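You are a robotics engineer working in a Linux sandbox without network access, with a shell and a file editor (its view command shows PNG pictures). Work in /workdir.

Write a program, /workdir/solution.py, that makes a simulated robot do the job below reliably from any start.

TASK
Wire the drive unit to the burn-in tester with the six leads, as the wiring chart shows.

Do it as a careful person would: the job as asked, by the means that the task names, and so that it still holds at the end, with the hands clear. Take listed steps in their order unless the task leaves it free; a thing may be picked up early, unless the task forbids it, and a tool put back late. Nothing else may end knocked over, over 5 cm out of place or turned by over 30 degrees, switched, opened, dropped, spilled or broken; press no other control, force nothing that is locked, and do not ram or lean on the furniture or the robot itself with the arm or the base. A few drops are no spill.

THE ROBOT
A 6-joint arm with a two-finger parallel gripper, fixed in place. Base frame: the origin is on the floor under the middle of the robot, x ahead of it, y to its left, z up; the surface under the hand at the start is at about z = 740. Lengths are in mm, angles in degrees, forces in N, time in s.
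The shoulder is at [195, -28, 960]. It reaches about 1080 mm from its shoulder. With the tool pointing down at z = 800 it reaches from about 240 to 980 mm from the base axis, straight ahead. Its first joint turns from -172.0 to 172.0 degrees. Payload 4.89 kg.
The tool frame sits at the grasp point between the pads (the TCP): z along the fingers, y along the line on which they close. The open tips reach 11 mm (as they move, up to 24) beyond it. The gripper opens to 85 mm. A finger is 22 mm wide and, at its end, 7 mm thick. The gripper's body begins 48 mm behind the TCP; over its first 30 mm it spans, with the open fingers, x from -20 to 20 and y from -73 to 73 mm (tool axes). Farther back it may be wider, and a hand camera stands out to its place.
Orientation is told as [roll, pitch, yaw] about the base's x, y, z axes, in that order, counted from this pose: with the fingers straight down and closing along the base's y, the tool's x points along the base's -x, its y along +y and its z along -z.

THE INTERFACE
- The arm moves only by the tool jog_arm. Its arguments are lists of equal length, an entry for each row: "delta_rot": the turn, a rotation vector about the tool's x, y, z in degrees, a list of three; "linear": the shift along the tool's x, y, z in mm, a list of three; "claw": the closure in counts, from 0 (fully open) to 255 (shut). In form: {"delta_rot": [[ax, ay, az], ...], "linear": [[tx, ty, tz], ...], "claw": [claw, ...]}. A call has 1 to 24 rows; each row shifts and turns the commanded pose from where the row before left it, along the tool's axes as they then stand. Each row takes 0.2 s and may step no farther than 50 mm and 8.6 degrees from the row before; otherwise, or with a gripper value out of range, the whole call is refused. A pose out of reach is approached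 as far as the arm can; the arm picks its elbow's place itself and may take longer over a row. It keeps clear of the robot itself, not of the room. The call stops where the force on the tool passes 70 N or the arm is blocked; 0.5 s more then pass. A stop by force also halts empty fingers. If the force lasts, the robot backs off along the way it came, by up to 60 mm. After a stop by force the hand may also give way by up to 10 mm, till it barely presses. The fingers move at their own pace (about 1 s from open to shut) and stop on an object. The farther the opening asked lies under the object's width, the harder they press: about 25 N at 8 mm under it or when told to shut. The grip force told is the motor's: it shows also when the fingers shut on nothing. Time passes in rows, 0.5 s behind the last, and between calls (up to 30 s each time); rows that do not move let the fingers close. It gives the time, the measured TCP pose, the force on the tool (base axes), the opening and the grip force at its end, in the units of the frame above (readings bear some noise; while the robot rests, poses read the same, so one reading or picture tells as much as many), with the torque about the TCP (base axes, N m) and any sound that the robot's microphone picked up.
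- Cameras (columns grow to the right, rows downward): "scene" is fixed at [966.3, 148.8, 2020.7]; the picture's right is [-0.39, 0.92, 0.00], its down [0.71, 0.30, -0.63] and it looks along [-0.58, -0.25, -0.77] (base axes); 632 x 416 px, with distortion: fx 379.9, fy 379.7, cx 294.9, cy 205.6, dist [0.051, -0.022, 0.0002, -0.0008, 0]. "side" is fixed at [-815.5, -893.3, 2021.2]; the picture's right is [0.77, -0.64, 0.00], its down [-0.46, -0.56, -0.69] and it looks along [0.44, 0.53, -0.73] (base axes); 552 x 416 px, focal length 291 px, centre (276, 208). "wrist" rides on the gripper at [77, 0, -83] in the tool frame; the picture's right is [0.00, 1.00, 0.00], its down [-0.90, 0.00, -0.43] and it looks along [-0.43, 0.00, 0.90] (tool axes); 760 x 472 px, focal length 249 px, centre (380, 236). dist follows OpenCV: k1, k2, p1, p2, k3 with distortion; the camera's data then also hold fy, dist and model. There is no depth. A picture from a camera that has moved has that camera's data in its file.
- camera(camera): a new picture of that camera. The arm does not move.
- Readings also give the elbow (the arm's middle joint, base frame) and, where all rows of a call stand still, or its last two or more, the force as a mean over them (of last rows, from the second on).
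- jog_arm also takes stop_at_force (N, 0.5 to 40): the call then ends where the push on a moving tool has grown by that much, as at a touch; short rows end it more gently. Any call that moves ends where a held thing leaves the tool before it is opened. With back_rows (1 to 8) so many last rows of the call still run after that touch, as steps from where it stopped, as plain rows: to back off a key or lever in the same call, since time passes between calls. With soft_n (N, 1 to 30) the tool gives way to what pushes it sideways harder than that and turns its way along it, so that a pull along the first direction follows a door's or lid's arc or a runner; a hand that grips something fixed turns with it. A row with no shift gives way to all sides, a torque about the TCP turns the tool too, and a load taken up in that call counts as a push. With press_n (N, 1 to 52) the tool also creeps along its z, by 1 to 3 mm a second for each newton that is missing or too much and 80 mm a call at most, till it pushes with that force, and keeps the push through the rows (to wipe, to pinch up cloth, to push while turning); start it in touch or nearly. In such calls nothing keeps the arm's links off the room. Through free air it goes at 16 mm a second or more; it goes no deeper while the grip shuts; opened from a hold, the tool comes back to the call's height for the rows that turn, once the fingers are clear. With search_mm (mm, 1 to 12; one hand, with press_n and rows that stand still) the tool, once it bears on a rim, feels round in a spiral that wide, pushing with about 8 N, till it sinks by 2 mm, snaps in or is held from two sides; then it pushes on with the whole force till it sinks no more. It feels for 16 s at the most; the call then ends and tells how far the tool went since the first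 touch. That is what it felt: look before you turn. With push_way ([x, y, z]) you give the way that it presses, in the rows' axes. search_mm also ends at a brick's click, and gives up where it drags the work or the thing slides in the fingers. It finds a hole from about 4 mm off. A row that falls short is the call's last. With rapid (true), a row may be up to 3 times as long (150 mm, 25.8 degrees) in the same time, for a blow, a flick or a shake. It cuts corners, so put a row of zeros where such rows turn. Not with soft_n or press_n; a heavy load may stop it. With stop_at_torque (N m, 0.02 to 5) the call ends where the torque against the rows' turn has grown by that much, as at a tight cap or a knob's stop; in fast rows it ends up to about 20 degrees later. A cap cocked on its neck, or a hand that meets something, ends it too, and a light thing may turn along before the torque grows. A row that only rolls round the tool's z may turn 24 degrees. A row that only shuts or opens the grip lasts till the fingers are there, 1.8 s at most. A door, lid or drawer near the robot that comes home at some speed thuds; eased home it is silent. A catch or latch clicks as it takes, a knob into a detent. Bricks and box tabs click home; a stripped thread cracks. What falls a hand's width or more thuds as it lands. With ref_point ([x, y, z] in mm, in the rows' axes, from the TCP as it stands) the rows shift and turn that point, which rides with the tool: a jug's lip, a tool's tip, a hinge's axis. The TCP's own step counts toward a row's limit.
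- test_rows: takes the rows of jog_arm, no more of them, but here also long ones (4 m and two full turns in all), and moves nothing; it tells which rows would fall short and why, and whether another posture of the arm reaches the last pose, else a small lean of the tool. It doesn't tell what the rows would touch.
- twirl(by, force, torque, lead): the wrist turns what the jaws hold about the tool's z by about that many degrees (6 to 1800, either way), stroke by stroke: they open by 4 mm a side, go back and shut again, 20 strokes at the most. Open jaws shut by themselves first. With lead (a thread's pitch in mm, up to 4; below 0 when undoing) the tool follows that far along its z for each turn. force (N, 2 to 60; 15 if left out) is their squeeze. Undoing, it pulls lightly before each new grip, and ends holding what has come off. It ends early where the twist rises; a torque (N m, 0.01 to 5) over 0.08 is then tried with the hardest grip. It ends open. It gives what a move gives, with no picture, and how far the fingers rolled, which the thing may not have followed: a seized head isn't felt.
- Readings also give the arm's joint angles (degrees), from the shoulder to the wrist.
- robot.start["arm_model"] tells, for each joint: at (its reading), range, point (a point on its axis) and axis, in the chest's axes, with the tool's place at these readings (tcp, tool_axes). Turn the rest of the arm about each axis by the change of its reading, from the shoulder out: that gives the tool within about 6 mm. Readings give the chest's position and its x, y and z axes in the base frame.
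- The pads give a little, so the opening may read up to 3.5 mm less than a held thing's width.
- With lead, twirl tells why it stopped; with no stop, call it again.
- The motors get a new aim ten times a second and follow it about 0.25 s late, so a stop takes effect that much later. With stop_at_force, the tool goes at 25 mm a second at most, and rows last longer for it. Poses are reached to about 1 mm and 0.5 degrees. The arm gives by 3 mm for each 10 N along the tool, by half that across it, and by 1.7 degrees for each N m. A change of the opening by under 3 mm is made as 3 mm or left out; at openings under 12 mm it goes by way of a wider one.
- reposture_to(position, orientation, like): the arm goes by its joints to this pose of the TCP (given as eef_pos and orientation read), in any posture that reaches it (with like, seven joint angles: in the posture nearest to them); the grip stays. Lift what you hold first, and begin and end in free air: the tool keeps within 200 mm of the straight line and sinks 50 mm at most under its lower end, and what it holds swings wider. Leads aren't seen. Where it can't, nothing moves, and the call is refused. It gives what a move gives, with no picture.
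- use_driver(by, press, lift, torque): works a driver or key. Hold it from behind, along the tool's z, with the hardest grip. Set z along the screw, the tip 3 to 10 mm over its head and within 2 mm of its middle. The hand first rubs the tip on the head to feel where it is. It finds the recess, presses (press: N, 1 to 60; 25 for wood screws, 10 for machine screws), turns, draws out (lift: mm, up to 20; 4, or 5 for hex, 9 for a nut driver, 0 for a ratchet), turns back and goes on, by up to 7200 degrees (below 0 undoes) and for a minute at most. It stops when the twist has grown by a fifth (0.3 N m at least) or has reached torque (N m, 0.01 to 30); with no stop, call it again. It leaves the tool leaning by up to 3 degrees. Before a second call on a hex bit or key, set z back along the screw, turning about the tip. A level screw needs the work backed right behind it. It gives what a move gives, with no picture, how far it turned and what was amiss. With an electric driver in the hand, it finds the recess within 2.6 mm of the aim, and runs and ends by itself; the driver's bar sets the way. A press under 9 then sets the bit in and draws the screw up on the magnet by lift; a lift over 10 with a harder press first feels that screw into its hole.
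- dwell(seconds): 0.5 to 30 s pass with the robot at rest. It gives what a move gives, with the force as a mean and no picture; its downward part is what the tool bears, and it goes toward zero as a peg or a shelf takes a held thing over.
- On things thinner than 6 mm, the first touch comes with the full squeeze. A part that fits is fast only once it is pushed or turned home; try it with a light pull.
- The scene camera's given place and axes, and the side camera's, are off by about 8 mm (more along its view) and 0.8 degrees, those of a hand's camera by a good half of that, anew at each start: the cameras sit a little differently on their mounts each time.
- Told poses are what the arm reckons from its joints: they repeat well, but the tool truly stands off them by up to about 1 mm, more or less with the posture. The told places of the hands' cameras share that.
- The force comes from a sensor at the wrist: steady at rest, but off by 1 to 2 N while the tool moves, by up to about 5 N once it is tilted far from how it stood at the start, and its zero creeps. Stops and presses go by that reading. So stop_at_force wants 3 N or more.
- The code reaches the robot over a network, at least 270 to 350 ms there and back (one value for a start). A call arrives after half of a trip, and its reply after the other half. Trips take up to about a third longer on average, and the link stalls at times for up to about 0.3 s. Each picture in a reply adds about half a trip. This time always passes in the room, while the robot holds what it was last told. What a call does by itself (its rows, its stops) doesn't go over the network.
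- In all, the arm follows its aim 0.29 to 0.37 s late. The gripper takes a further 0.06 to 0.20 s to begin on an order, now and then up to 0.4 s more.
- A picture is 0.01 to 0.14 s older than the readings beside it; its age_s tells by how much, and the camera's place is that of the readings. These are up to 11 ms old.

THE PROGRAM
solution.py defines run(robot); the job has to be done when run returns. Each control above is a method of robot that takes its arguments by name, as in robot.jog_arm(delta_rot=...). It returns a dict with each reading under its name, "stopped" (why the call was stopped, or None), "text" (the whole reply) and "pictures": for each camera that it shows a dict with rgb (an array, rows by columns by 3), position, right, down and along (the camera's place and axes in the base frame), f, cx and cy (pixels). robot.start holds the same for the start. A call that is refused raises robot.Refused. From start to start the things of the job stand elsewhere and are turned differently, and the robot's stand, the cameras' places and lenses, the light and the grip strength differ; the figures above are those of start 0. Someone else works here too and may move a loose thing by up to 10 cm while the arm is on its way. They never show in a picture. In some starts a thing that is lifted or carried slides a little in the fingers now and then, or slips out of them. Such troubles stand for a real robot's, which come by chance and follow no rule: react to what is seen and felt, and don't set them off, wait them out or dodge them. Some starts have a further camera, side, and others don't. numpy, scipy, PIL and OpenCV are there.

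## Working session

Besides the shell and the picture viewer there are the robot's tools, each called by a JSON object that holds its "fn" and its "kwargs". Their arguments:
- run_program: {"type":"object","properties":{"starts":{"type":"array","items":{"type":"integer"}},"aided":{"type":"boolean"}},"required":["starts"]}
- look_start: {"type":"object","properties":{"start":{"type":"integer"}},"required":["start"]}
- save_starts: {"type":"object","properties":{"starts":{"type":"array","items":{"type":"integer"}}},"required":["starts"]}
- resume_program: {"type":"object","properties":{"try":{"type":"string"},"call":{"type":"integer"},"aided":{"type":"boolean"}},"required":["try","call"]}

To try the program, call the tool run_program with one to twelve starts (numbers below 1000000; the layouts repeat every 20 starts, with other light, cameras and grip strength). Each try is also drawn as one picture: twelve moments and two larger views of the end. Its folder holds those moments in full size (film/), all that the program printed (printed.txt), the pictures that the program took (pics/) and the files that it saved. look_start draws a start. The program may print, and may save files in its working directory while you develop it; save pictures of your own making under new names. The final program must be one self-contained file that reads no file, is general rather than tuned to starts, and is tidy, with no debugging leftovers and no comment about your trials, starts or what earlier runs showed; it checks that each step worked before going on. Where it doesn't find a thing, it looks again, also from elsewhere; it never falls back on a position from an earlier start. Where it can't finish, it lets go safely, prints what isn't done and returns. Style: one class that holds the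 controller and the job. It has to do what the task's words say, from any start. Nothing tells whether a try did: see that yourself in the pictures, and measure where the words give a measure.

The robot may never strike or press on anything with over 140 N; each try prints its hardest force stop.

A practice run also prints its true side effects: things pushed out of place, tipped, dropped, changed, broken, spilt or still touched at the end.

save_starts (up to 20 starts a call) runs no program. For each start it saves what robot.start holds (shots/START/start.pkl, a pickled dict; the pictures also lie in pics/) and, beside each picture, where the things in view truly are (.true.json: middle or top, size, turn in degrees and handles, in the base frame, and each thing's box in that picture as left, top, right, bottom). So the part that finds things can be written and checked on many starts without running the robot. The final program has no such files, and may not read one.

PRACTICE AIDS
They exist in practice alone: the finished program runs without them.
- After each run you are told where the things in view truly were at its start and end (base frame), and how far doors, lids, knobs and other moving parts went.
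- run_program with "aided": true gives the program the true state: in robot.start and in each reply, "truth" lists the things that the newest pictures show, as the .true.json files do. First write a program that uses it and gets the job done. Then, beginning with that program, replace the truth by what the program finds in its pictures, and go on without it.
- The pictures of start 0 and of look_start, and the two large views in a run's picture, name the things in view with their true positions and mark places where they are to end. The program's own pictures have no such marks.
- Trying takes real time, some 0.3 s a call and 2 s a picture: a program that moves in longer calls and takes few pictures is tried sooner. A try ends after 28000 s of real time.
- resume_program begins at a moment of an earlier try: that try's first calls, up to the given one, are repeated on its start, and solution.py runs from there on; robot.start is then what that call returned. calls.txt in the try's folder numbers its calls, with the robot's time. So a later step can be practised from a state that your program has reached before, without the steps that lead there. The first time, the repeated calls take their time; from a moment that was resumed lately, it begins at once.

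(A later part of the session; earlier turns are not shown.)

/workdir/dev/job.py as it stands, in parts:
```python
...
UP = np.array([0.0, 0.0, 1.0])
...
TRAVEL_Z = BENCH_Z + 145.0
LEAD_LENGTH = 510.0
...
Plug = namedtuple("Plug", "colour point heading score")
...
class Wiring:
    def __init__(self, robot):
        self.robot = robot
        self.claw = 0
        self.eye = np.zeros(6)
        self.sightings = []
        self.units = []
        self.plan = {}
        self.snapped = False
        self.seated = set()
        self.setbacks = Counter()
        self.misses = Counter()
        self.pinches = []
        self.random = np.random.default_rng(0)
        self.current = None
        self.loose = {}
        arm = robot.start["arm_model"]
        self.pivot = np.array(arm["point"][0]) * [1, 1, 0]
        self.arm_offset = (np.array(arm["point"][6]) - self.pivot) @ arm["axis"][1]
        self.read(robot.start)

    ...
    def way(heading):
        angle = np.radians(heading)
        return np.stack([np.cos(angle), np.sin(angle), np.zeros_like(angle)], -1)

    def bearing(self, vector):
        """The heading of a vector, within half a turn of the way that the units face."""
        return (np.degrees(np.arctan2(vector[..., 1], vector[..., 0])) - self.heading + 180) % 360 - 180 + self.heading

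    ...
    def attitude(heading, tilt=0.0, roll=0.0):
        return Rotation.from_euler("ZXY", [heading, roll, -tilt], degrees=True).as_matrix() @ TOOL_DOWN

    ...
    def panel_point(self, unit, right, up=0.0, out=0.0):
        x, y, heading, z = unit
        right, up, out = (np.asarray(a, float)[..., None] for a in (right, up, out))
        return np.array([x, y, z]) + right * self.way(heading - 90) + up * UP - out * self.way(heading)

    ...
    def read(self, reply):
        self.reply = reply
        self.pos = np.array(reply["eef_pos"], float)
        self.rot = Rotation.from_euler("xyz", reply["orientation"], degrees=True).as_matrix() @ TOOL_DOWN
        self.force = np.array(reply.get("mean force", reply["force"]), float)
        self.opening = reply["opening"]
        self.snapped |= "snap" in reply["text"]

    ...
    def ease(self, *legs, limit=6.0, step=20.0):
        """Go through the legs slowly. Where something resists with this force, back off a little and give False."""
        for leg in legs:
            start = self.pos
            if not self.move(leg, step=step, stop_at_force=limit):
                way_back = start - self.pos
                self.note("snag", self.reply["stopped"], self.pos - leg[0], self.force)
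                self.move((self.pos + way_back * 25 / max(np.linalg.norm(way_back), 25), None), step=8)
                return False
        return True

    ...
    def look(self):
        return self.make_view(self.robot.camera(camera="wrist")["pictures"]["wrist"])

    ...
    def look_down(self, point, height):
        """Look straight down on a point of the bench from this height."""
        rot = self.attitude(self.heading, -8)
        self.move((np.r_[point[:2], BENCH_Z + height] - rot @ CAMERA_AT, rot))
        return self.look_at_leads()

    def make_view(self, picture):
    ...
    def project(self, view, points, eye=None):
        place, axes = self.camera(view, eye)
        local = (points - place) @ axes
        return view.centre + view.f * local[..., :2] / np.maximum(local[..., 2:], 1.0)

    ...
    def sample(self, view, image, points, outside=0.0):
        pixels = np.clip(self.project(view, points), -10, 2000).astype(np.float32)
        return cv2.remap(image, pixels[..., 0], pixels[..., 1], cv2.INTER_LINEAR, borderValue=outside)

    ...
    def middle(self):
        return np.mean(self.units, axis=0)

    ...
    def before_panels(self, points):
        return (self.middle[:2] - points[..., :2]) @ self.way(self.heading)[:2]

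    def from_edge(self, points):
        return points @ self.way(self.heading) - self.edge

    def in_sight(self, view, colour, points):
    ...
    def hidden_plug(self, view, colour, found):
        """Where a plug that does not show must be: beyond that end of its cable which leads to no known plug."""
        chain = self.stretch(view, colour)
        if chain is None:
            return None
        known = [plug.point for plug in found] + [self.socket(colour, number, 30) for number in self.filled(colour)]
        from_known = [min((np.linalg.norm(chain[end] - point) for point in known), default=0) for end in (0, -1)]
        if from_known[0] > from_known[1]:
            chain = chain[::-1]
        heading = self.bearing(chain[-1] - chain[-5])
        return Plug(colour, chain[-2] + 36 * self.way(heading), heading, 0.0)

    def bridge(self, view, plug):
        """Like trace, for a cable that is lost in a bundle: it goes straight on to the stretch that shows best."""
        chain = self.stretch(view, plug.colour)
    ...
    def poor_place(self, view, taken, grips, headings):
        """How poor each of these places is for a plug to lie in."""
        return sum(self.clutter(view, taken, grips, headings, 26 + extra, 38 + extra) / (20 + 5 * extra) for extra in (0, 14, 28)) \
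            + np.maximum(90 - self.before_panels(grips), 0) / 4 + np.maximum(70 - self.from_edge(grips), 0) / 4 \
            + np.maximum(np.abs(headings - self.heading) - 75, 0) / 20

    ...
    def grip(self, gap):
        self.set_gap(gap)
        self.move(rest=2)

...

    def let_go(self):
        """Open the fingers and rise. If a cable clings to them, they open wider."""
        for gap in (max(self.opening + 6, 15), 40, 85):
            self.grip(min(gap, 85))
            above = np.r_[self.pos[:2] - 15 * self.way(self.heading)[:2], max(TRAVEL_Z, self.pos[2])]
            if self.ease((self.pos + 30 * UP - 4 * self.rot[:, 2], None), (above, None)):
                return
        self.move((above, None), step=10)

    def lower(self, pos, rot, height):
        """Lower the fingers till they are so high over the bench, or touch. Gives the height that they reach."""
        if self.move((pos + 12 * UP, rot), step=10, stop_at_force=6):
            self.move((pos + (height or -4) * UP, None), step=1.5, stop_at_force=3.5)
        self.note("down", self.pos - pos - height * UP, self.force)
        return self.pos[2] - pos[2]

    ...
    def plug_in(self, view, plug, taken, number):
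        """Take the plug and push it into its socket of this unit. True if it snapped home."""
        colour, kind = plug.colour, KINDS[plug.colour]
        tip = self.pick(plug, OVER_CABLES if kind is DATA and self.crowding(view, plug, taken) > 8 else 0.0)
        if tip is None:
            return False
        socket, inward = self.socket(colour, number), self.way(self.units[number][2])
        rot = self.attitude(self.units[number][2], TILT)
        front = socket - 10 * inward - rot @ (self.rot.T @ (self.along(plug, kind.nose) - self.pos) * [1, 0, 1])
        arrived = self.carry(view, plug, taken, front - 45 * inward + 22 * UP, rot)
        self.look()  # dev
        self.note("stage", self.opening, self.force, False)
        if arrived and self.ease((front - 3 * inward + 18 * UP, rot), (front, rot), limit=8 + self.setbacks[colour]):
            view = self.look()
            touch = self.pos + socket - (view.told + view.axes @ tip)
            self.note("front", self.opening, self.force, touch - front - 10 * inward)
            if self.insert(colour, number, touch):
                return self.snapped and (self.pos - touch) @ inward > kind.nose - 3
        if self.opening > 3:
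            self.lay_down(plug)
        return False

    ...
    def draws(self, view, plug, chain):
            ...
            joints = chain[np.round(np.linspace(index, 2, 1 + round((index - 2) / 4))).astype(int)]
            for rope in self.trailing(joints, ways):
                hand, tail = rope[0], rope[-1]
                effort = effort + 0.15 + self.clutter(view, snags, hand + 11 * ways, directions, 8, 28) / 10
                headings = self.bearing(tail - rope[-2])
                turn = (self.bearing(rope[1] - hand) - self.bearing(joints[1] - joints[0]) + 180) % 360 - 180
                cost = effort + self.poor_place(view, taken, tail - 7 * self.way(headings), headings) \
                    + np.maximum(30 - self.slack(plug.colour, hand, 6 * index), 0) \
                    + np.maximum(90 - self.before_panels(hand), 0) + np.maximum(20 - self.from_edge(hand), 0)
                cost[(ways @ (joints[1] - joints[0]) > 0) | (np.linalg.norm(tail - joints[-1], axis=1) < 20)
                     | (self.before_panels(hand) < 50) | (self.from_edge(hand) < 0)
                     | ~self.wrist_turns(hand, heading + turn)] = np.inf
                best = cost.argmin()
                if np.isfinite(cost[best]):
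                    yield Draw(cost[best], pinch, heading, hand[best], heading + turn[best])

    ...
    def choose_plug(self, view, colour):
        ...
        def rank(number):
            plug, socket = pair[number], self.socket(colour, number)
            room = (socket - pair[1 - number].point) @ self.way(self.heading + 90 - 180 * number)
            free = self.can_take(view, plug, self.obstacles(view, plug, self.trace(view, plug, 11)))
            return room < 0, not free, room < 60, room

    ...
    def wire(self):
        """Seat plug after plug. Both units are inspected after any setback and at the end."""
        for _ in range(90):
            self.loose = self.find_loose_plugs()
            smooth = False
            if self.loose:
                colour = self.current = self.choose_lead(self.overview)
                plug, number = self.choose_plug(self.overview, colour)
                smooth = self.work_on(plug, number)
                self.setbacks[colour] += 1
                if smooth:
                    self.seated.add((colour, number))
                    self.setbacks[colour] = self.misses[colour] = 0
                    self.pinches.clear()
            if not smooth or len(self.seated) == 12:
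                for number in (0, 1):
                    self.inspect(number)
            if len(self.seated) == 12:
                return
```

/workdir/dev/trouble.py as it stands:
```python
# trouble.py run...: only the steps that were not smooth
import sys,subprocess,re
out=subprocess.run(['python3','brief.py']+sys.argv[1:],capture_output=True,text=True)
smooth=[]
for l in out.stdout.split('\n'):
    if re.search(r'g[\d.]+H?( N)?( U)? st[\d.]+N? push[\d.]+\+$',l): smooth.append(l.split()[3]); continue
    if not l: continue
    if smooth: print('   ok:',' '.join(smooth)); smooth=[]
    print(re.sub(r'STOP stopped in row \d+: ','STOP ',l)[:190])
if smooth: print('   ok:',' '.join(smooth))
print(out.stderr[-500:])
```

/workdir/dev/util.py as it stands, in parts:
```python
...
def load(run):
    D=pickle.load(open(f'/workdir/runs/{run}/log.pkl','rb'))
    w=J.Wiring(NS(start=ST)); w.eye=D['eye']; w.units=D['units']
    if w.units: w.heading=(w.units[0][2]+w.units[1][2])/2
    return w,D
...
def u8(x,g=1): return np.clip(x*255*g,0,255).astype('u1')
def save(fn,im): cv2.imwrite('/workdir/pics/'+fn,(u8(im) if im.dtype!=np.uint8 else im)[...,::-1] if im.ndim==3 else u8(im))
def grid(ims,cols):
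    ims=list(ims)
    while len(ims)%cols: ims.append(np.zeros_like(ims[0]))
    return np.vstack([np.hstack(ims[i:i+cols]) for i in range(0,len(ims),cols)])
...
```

View /workdir/pics/t1.png

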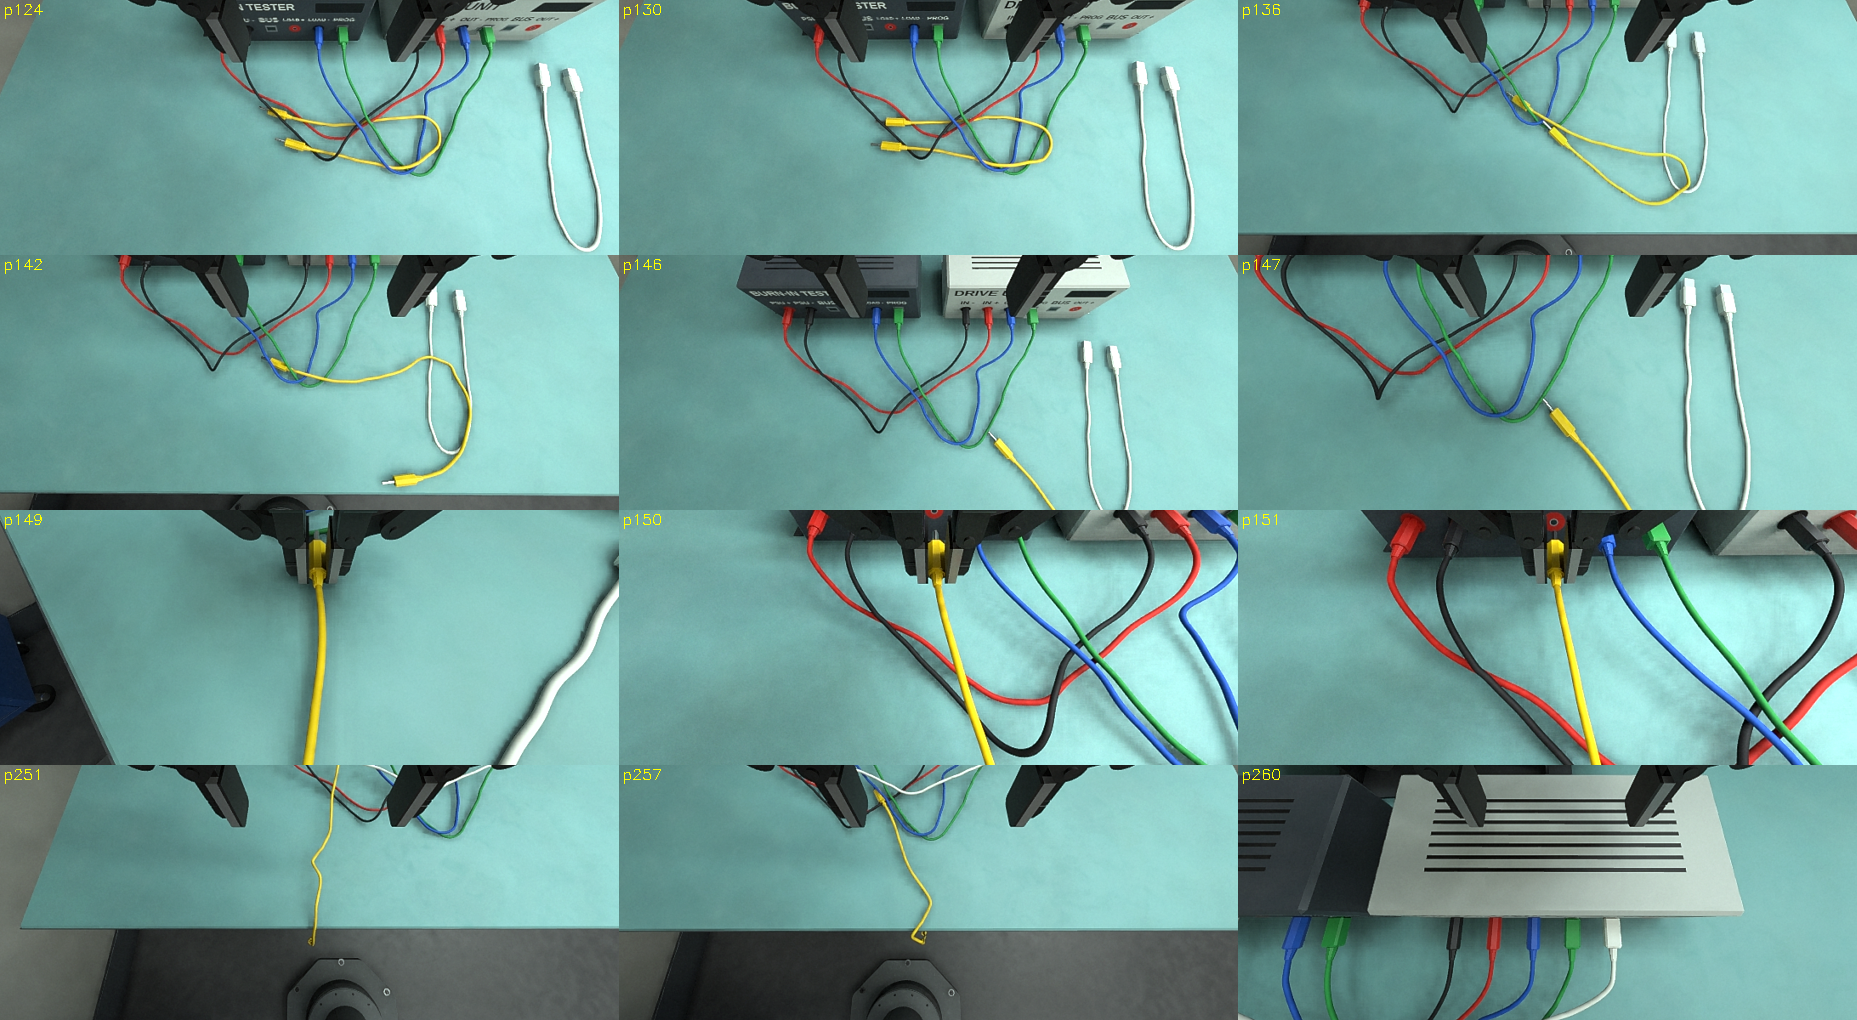

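```bash
cd /workdir/dev && python3 trouble.py 016_start215 016_start217 016_start211 016_start205 016_start209 016_start213 016_start214 | cut -c1-150 | sed 's/PINCH/P/; s/drawn/d/'
```

```text
== 016_start215
   ok: green1 green0 yellow1
183s p27 c91 yellow0 h73 s0.83/0.91 bl42/42 DRAW 6.7 P 3.20 d 3.20
   ok: yellow0
280s p39 c137 black0 h116 s0.75/0.81 bl137/137 DRAW 2.96 dn3.3 P 3.20 d 3.20
   ok: black0 black1 blue0
495s p63 c231 blue1 h-18 s0.82/0.89 NOFIT DRAW 4.93 P 3.20 d 3.20
   ok: blue1
588s p75 c276 red1 h4 s0.81/0.87 bl128/128 DRAW 3.48 P 2.90 d 2.50
   ok: red1
682s p87 c322 red0 h27 s0.81/0.86 bl116/116 DRAW 2.12 P 2.90 d 2.50
726s p93 c343 red0 h31 s0.84/0.88 g11.2 N st11.6 push1.6- SEARCH17.1+
   ok: white0 white1
== 016_start217
   ok: green1 green0
133s p21 c67 yellow1 h63 s0.83/0.91 NOFIT DRAW 1.88 P 3.10 d 3.10
   ok: yellow1 yellow0
286s p39 c136 blue0 h-31 s0.59/0.82 bl204/204 DRAW 4.36 P 2.90 d 2.90
   ok: blue1
377s p51 c182 blue0 h-25 s0.75/0.82 bl83/83 DRAW 1.88 P 3.10 d 3.10
   ok: blue0 red1
517s p69 c251 red0 h20 s0.00/ DRAW 20.8 P 3.10 d 3.10
572s p75 c273 red0 h77 s0.59/0.71 bl158/119 DRAW 4.28 P 2.40 SNAG[52 -14 -1 5 0 -0] d SHORT 2.40
620s p81 c294 red0 h53 s0.80/0.85 bl166/166 DRAW 2.85 P 3.10 SNAG[56 -32 -1 4 0 0] d SHORT 3.10
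665s p87 c315 red0 h53 s0.80/0.85 bl170/170 DRAW 3.18 P 3.10 SNAG[65 -17 -1 5 0 1] d SHORT 3.10
710s p93 c336 red0 h52 s0.80/0.86 bl173/173 DRAW 4.28 P 3.10 SNAG[64 -17 -1 5 1 0] d SHORT 3.10
752s p99 c357 red0 h53 s0.80/0.85 bl182/182 DRAW 8.2 P 3.10 SNAG[36 60 -1 4 2 -0] d SHORT 3.10 HOMEyellow0:1.25
814s p106 c387 red0 h55 s0.79/0.84 bl189/189 DRAW 9.9 P 3.10 d 3.10
860s p112 c408 red0 h55 s0.79/0.85 bl178/178 DRAW 7.2 P 3.10 SNAG[53 30 -1 5 1 0] d SHORT 3.10
   ok: black1 black0 white0 white1
1121s p142 c525 red0 h68 s0.00/0.59 bl188/153 DRAW 4.95 P 1.90 d 1.60 SNAG[10 -6 -58 8 0 -1] SNAG[3 2 -4 5 1 -1] SNAG[1 0 -9 7 1 -2] STOP None
1226s p150 c573 red0 h162 s0.84/0.86 NOFIT DRAW 2.41 P 2.90 d 2.90
   ok: red0
== 016_start211
   ok: red1 red0 green1 green0 blue1
283s p39 c139 blue0 h17 s0.66/0.74 bl195/163 DRAW 1.12 P 3.30 d 3.30
326s p45 c160 blue0 h29 s0.67/0.75 bl197/154 DRAW 1.12 P 3.30 d 3.30
   ok: blue0 yellow1 yellow0 black1 black0 white0 white1
== 016_start205
   ok: green1 green0 black1
186s p27 c91 black0 h66 s0.73/0.79 g11.5 st11.5 push11.3- rock11.9- rock16.4+
   ok: red0
295s p39 c141 red1 h-52 s0.80/0.90 NOFIT DRAW 2.61 P 3.20 d 3.20
   ok: red1
389s p51 c186 blue0 h-3 s0.80/0.68 bl94/94 DRAW 16.6 P 2.80 d 2.80
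435s p57 c207 blue0 h7 s0.61/0.65 bl173/113 DRAW 3.71 P 3.20 d 3.20
   ok: blue1
531s p69 c253 blue0 h-39 s0.00/0.76 bl95/95 DRAW 8.4 P 2.80 d 2.80
   ok: blue0
640s p81 c299 white1 h-9 s0.61/0.79/0.74 bl162/162 DRAW 2.41 P 3.20 d 3.20
   ok: white1
730s p93 c344 yellow1 h-2 s0.62/0.73 bl141/101 DRAW 2.27 P 3.20 d 3.20
   ok: yellow1
830s p105 c389 yellow0 h75 s0.82/0.87 bl65/65 DRAW 19.5 P 3.20 d 3.20
875s p111 c410 yellow0 h92 s0.86/0.89 bl98/98 DRAW 7.2 P 2.80 d 2.80
   ok: yellow0
982s p124 c459 white0 h97 s0.49/0.53 bl66/0 DRAW 1.66 P 2.80 d 2.80
1024s p130 c480 white0 h89 s0.59/0.84 pre(0.88,-0,1.3) g14.0 N st14.0 push10.6- rock12.4+
== 016_start209
   ok: green1 green0 yellow0
176s p27 c91 yellow1 h-7 s0.82/0.90 NOFIT DRAW 5.6 P 2.50 SNAG[89 -25 -1 3 -0 0] d SHORT 2.50
216s p33 c112 yellow1 h3 s0.79/0.90 bl4/4 NOFIT DRAW 7.6 P 2.80 SNAG[42 -25 -0 4 -0 0] d SHORT 2.80
258s p39 c133 yellow1 h6 s0.78/0.90 bl10/10 NOFIT DRAW 20.9 dn3.0 P 2.80 d 2.50 [yellow0 gap 8.5] HOMEyellow0:8.2 SNAG[1 -1 -28 -4 3 3] SNAG[1
345s p46 c172 yellow0 h-18 s0.71/0.59 bl222/222 DRAW 2.25 P 2.80 d 2.80
   ok: yellow1 black1 black0 red1 red0 blue0 blue1 white0
805s p100 c385 white1 h-111 s0.71/0.84 pre(0.71,9,-0.9) g16.0
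838s p106 c402 white1 h-111 s0.71/0.83 pre(0.72,8,-1.7) g16.5
872s p112 c419 white1 h-109 s0.71/0.83 DRAW 2.67 P 2.50 d 2.50
916s p118 c440 white1 h-108 s0.83/0.88 pre(0.77,7,0.4) g14.3H U st14.3 push2.8- SEARCH7.7- rock8.0- rock9.7- rock10.2- rock10.3- WIGGLE [True True] 0.
== 016_start213
   ok: green1 green0 red0
188s p27 c91 red1 h-58 s0.80/0.89 NOFIT DRAW 1.88 P 3.30 d 3.30
   ok: red1
285s p39 c136 blue0 h1 s0.52/0.66 bl149/111 DRAW 1.53 P 3.30 d 3.30
   ok: blue0 blue1 yellow1
495s p63 c229 yellow0 h61 s0.83/0.90 g12.6 U st12.6 push0.7- SEARCH6.5- rock6.6- rock17.2+
556s p69 c256 white0 h-85 s0.79/0.81/0.80 bl212/212 DRAW 9.5 P 2.20 d 2.20
614s p75 c279 white0 h-48 s0.83/0.87/0.85 bl242/242 DRAW 6.2 P 3.00 d 2.20
667s p81 c301 white1 h-79 s0.78/0.85/0.83 bl251/251 DRAW 7.8 P 3.30 d 3.30
717s p87 c323 white1 h-68 s0.81/0.88 bl216/216 DRAW 4.58 P 3.00 d 2.20
769s p93 c345 white1 h-117 s0.72/0.88 bl233/233 DRAW 2.56 P 3.30 d 3.30
820s p99 c366 white1 h-62 s0.67/0.88 bl18/18 dn5.9 g14.1H LAY
868s p105 c388 white1 h-3 s0.61/0.87 g14.4H N st14.4 push2.7- SEARCH10.6- rock11.0- rock11.0- rock15.0+
   ok: white0 black1 black0
== 016_start214
   ok: green1 green0
128s p21 c67 blue0 h-16 s0.82/0.90 bl83/83 DRAW 8.7 P 3.10 d 3.10
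184s p27 c90 blue1 h-60 s0.81/0.84 bl74/74 DRAW 3.42 P 2.90 d 2.90
233s p33 c112 blue1 h-46 s0.85/0.89 bl118/118 DRAW 3.33 P 2.90 d 2.90
281s p39 c134 blue0 h-81 s0.86/0.88 g11.7 N st11.7 push10.7- rock12.0- rock12.0- rock16.2+
338s p45 c161 blue1 h-51 s0.69/0.74 bl170/130 DRAW 3.59 P 3.10 d 3.10
381s p51 c182 blue1 h-57 s0.85/0.89 bl99/99 DRAW 2.53 P 3.10 d 3.10
   ok: blue1 yellow1
550s p69 c251 yellow0 h90 s0.75/0.83 bl89/89 DRAW 6.0 P 2.90 d 2.90
597s p75 c272 yellow0 h82 s0.79/0.84 pre(0.73,10,-0.7) g12.0 N U st12.0 push1.7- SEARCH12.6- rock13.0- rock13.1- rock15.2- rock17.4- WIGGLE [True True
   ok: white0 white1 red0
863s p102 c389 red1 h90 s0.83/0.90 bl62/62 DRAW 7.3 P 3.60 d 3.60
   ok: red1
960s p114 c435 black1 h-9 s0.57/0.70 bl228/228 DRAW 2.21 P 3.60 d 3.10
   ok: black0
1046s p126 c480 black1 h-22 s0.57/0.58 bl241/190 DRAW 1.43 P 3.60 d 3.10
   ok: black1
```

```bash
cd /workdir/dev && sed -n '/^1121s/,/^1226s/p' ../runs/016_start217/notes.txt | grep -v " seat "|cut -c1-220;  sed -n '/^2885s/,/^2973s/p' ../runs/016_start202/notes.txt | grep -v " seat "|cut -c1-220; sed -n '/^258s/,/^345s/p' ../runs/016_start209/notes.txt | grep -v " seat "|cut -c1-220; python3 - <<'E'
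from util import *
ims=[]
for r,ii in (('016_start217',(143,144,145)),('016_start202',(155,346,347)),('016_start209',(41,42,43))):
    w,D=load(r)
    for i in ii:
        v=w.make_view(D['log'][i]['pic']); im=u8(v.rgb[100:440,130:630][::-1,::-1],1.2).copy(); cv2.putText(im,f"p{i} op{D['log'][i]['opening']}",(3,14),0,.5,(255,255,0),1); ims.append(im)
save('t1.png',grid(ims,3))
for r in ['016_start%d'%s for s in (215,217,202,211,205,209,213,214)]+['015_start%d'%s for s in (136,138,119,112)]:
    w,D=load(r); v=w.make_view(D['log'][8]['pic'])
    R=np.arange(-900,900,2.); m=w.sample(v,v.teal.astype('f4'),w.panel_point(w.middle,R,-40,120)[None])[0]>.5
    px=w.project(v,w.panel_point(w.middle,R,-40,120))[:,0]; vis=(px>2)&(px<757)
    print(r,R[m].min(),R[m].max(),R[vis].min(),R[vis].max(),end=' | ')
E
```

```text
1121s p142 c525 plug [red [601.8 -483.4 746.0] 23.3 0.00] 0 [[red [575.4 -491.0 746.0] 19.0 0.59]]
1121s p142 c525 blocked 188.4 153.2 True
1124s p143 c527 draw [red [575.4 -491.0 746.0] 19.0 0.59] [4.95 [424.6 -518.2 746.0] -2.00 [289.3 -554.4 746.0] 14.9]
1134s p143 c530 down [0.49 0.03 0.10] [0.20 0.10 1.10]
1136s p143 c531 pinch 1.90
1150s p143 c535 drawn [-0.09 -0.25 4.20] 1.60
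1158s p144 c539 snag stopped in row 3: the force on the tool changed by as much as was asked; the commanded pose now lies on the row's line, as far along as the tool got [10.0 -5.5 -57.8] [7.8 0.00 -0.80]
1164s p144 c542 snag stopped in row 2: the force on the tool changed by as much as was asked; the commanded pose now lies on the row's line, as far along as the tool got [2.73 1.87 -3.56] [5.3 0.70 -0.90]
1171s p144 c545 snag stopped in row 2: the force on the tool changed by as much as was asked; the commanded pose now lies on the row's line, as far along as the tool got [1.13 0.21 -8.7] [6.8 1.20 -2.20]
1178s p144 c548 STOP None [-10.6 -31.0 10.1] [0.20 0.30 -0.50]
1188s p145 c553 home yellow 0 1.25 2.43 True 11.2
1210s p147 c564 home red 1 1.25 7.2 True 11.5
1226s p150 c573 plug [red [349.1 -545.7 746.0] 117.0 0.84] 0 [[red [348.5 -546.0 746.0] 118.0 0.86]]
2885s p344 c1344 plug [yellow [115.0 -411.7 746.0] 134.3 0.00] 0 []
2887s p345 c1346 draw [yellow [115.0 -411.7 746.0] 134.3 0.00] [5.1 [187.3 -468.3 746.0] -72.9 [74.1 -581.5 746.0] -160.4]
2896s p345 c1349 down [0.12 -0.51 0.40] [0.80 0.80 -0.20]
2898s p345 c1350 pinch 2.50
2913s p345 c1354 drawn [0.79 0.12 4.30] 2.50
2921s p346 c1358 snag stopped in row 3: the force on the tool changed by as much as was asked; the commanded pose now lies on the row's line, as far along as the tool got [8.2 -6.4 -56.9] [8.3 -2.20 -2.00]
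2930s p346 c1362 snag stopped in row 2: the force on the tool changed by as much as was asked; the commanded pose now lies on the row's line, as far along as the tool got [10.0 -8.4 -37.0] [6.2 -1.60 -1.60]
2937s p346 c1365 snag stopped in row 2: the force on the tool changed by as much as was asked; the commanded pose now lies on the row's line, as far along as the tool got [-0.62 0.81 -2.56] [4.60 -0.30 -2.20]
2944s p346 c1368 STOP None [-4.41 -18.2 2.81] [-0.30 0.60 0.80]
2957s p348 c1375 home yellow 1 1.50 3.13 True 11.6
2973s p351 c1384 plug [yellow [9.4 -517.5 746.0] -214.5 0.00] 0 []
258s p39 c133 plug [yellow [582.5 -502.3 745.9] -39.0 0.78] 1 [[yellow [581.9 -500.6 745.9] -38.0 0.90]]
258s p39 c133 blocked 9.8 9.8 False
260s p40 c135 draw [yellow [581.9 -500.6 745.9] -38.0 0.90] [20.9 [368.1 -444.6 745.9] -107.0 [495.4 -317.3 745.9] -169.1]
273s p40 c138 down [0.20 -0.44 3.00] [0.20 -0.50 1.70]
274s p40 c139 pinch 2.80
291s p40 c144 drawn [-0.41 -0.43 4.30] 2.50
314s p42 c154 home yellow 0 8.2 15.1 True 12.3
318s p42 c156 snag stopped in row 1: the force on the tool changed by as much as was asked; the commanded pose now lies on the row's line, as far along as the tool got [1.11 -0.73 -28.2] [-3.50 2.80 2.70]
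323s p42 c159 snag stopped in row 1: the force on the tool changed by as much as was asked; the commanded pose now lies on the row's line, as far along as the tool got [0.90 -0.57 -32.6] [-0.30 -0.10 0.00]
328s p42 c162 snag stopped in row 2: the force on the tool changed by as much as was asked; the commanded pose now lies on the row's line, as far along as the tool got [1.67 -1.18 -26.9] [-0.50 0.90 0.40]
339s p45 c170 blocked 2.97 2.97 True
339s p45 c170 blocked 185.7 82.6 True
345s p46 c172 plug [yellow [585.8 -498.9 745.9] -63.0 0.71] 0 [[yellow [584.7 -498.2 745.9] -64.0 0.59]]
016_start215 -520.0 524.0 -516.0 522.0 | 016_start217 -518.0 520.0 -514.0 516.0 | 016_start202 -546.0 528.0 -542.0 524.0 | 016_start211 -518.0 528.0 -514.0 524.0 | 016_start205 -536.0 518.0 -532.0 516.0 | 016_start209 -510.0 516.0 -508.0 512.0 | 016_start213 -518.0 510.0 -514.0 508.0 | 016_start214 -514.0 502.0 -510.0 498.0 | 015_start136 -528.0 530.0 -524.0 526.0 | 015_start138 -534.0 526.0 -532.0 524.0 | 015_start119 -500.0 522.0 -496.0 518.0 | 015_start112 -534.0 530.0 -530.0 526.0 | 
```

View /workdir/pics/t1.png

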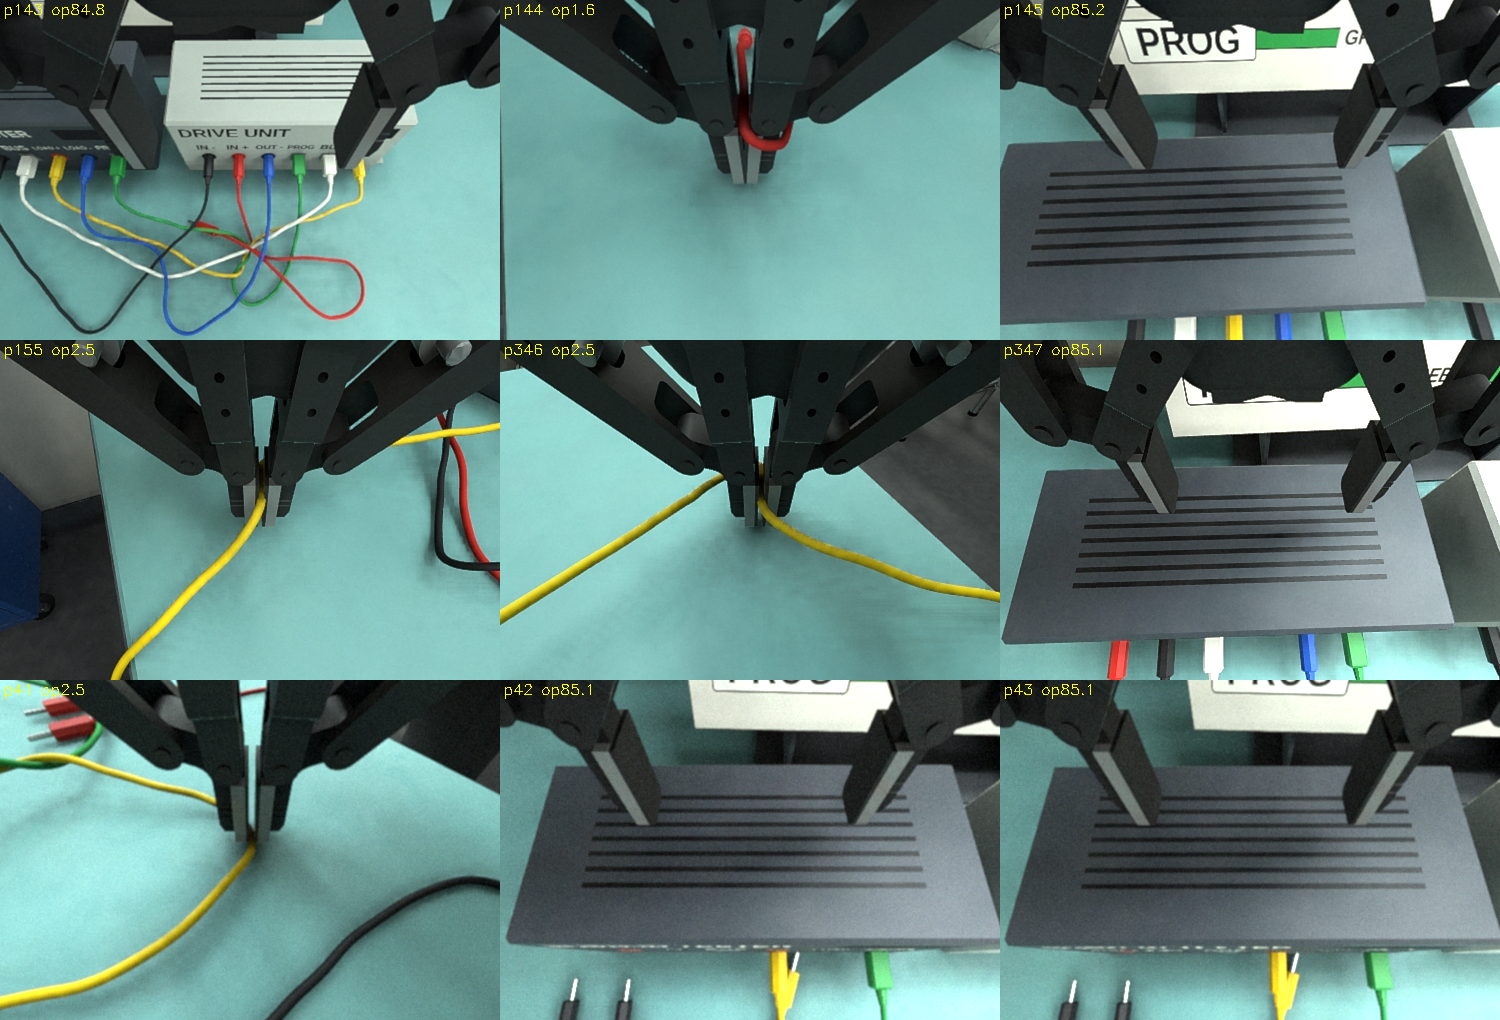

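```bash
cd /workdir/dev && python3 - <<'E'
s=open('job.py').read()
def rep(a,b,n=1):
    global s
    assert s.count(a)==n,(a,s.count(a)); s=s.replace(a,b)
def block(start,end,new):
    global s
    a=s.index(start); b=s.index(end,a); s=s[:a]+new+s[b:]
rep('''                way_back = start - self.pos
''','''                self.pull, way_back = self.force, start - self.pos
''')
rep("        self.current = None\n","        self.current = None\n        self.pull = np.zeros(3)\n")
block("    def let_go(self):","    def lower(",'''    def let_go(self, back=0.0):
        """Open the fingers and rise, going back by this vector. Where a cable clings to them, give way to it."""
        self.grip(max(self.opening + 6, 15))
        for attempt in range(6):
            off_panel = -self.way(self.heading) * (self.before_panels(self.pos) < 70)
            clear = self.pos + 30 * UP + 3 * off_panel + back
            above = np.r_[clear[:2], max(TRAVEL_Z, clear[2])] + 12 * off_panel
            if self.ease((clear, None), (above, None)):
                return
            self.grip(40 if attempt < 3 else 85)
            self.ease((self.pos + 30 * self.pull * [1, 1, 0] / (np.linalg.norm(self.pull[:2]) + 0.1), None))
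            back = 0.0

''')
rep('''        self.look()  # dev
        self.let_go()

    # ------------------------------------------------------------ the job''','''        self.look()  # dev
        way_back = (draw.pinch - self.pos) * [1, 1, 0]
        self.let_go(way_back * 20 / max(np.linalg.norm(way_back), 20))

    # ------------------------------------------------------------ the job''')
rep('''        """Look straight down on a point of the bench from this height."""
        rot = self.attitude(self.heading, -8)
''','''        """Look straight down from this height on a point of the bench, or on its edge if the point lies beyond."""
        point = point + max(30 - point @ self.way(self.heading) + self.edge, 0) * self.way(self.heading)
        rot = self.attitude(self.heading, -8)
''')
rep('''        return points @ self.way(self.heading) - self.edge
''','''        """How far points are from the bench's front edge, or from the sides of the area that is worked in."""
        aside = np.abs((points[..., :2] - self.middle[:2]) @ self.way(self.heading + 90)[:2])
        return np.minimum(points @ self.way(self.heading) - self.edge, 580 - aside)
''')
rep('''        from_known = [min((np.linalg.norm(chain[end] - point) for point in known), default=0) for end in (0, -1)]
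        if from_known[0] > from_known[1]:
            chain = chain[::-1]
        heading = self.bearing(chain[-1] - chain[-5])
        return Plug(colour, chain[-2] + 36 * self.way(heading), heading, 0.0)
''','''        from_known = [min((np.linalg.norm(chain[end] - point) for point in known), default=0) for end in (0, -1)]
        if from_known[0] > from_known[1]:
            chain = chain[::-1]
        heading, unseen = self.bearing(chain[-1] - chain[-5]), 36
        if self.from_edge(chain[-1]) < 50 and self.from_edge(chain[-1]) < self.from_edge(chain[-5]):
            unseen = np.clip(LEAD_LENGTH - 20 - min(from_known) - 6 * len(chain), 36, 170)
        return Plug(colour, chain[-2] + unseen * self.way(heading), heading, 0.0)
''')
rep("+ np.maximum(90 - self.before_panels(grips), 0) / 4 + np.maximum(70 - self.from_edge(grips), 0) / 4","+ np.maximum(90 - self.before_panels(grips), 0) / 4 + np.maximum(100 - self.from_edge(grips), 0) / 5")
rep("+ np.maximum(90 - self.before_panels(hand), 0) + np.maximum(20 - self.from_edge(hand), 0)","+ np.maximum(90 - self.before_panels(hand), 0) + np.maximum(75 - self.from_edge(hand), 0) / 5")
rep("| (self.before_panels(hand) < 50) | (self.from_edge(hand) < 0)","| (self.before_panels(hand) < 50) | (self.from_edge(hand) < 40)")
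rep("            return room < 0, not free, room < 60, room","            return room < 0 and self.setbacks[colour] < 2, not free, room < 60, abs(room)")
rep("for _ in range(90):","for _ in range(100):")
open('job.py','w').write(s)
E
python3 t7.py 016_start202:154:yellow 016_start202:269:yellow 016_start202:130:yellow 016_start202:136:yellow 016_start202:257:yellow 016_start202:345:yellow 016_start202:152:yellow 016_start202:287:yellow
```

```text
016_start202 154 yellow [] True [(55, np.float64(15.2)), (52, np.float64(15.0))] 3.7
016_start202 269 yellow [] True [(54, np.float64(12.9)), (52, np.float64(12.8))] 3.8
016_start202 130 yellow [0.82, 0.81] False [(64, np.float64(20.8)), (52, np.float64(19.8))] 3.8
016_start202 136 yellow [0.73, 0.66] False [(64, np.float64(19.3)), (52, np.float64(11.4))] 3.9
016_start202 257 yellow [] True [(39, np.float64(2.8)), (36, np.float64(3.4))] 2.7
016_start202 345 yellow [] True [(56, np.float64(11.9)), (52, np.float64(11.8))] 3.7
016_start202 152 yellow [] True [(64, np.float64(10.2)), (52, np.float64(10.1))] 3.9
016_start202 287 yellow [] True [(64, np.float64(10.0)), (52, np.float64(9.5))] 4.1
```

View /workdir/pics/t1.png

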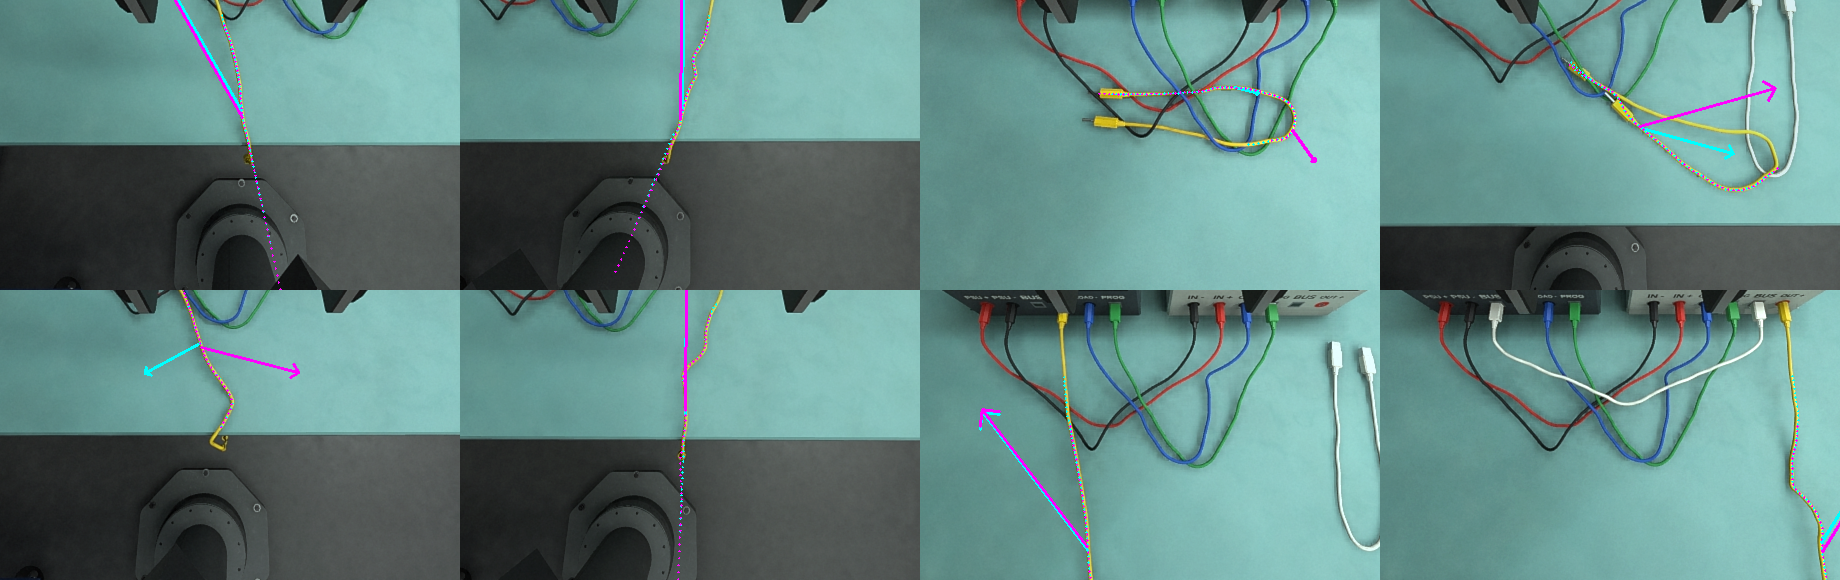

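```bash
cd /workdir; ls; ls dev; wc -l dev/job.py dev/tail.py; cat dev/tail.py
```

```text
dev
montage.py
pics
runs
shots
solution.py
start0
ba0.py
brief.py
e1.py
e2.py
e3.py
e4.py
e5.py
e6.py
ends.py
exp.py
geo.py
hand.py
hand2.py
job.py
job_010.py
job_012.py
job_013.py
job_015.py
job_016.py
lib0.py
mont.py
seq.py
show.py
t1.py
t2.py
t3.py
t4.py
t5.py
t6.py
t7.py
t8.py
tail.py
trouble.py
util.py
 1041 dev/job.py
   29 dev/tail.py
 1070 total


import pickle, traceback
class Dev(Wiring):
    def __init__(s,r):
        s.log=[]; s.notes=[]; s.calls=0; super().__init__(r)
    def read(s,reply):
        s.calls+=1; super().read(reply)
    last_truth=None
    def look(s):
        r=s.robot.camera(camera='wrist'); s.last_truth=r.get('truth'); return s.make_view(r['pictures']['wrist'])
    def make_view(s,pic):
        s.log.append(dict(pic=pic,p=s.pos,R=s.rot,opening=s.opening,truth=s.last_truth,seated=set(s.seated),t=s.reply['time_s'],call=s.calls+len(s.log))); return super().make_view(pic)
    def note(s,*a):
        def f(x):
            if isinstance(x,(float,np.floating)): return f'{x:.2f}' if abs(x)<5 else f'{x:.1f}'
            if isinstance(x,(list,tuple,np.ndarray)): return '['+' '.join(f(y) for y in x)+']'
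            return str(x)
        s.notes.append(f"{s.reply['time_s']:.0f}s p{len(s.log)-1} c{s.calls+len(s.log)-2} "+' '.join(f(x) for x in a))
def run(robot):
    w=Dev(robot)
    try:
        if w.survey() and w.read_chart():
            w.note(w.eye,w.plan); w.wire()
        print(len(w.seated),'seated')
    except Exception: traceback.print_exc()
    finally:
        open('notes.txt','w').write('\n'.join(w.notes)+'\n')
        pickle.dump(dict(log=w.log,eye=w.eye,units=w.units,plan=w.plan),open('log.pkl','wb'))
```

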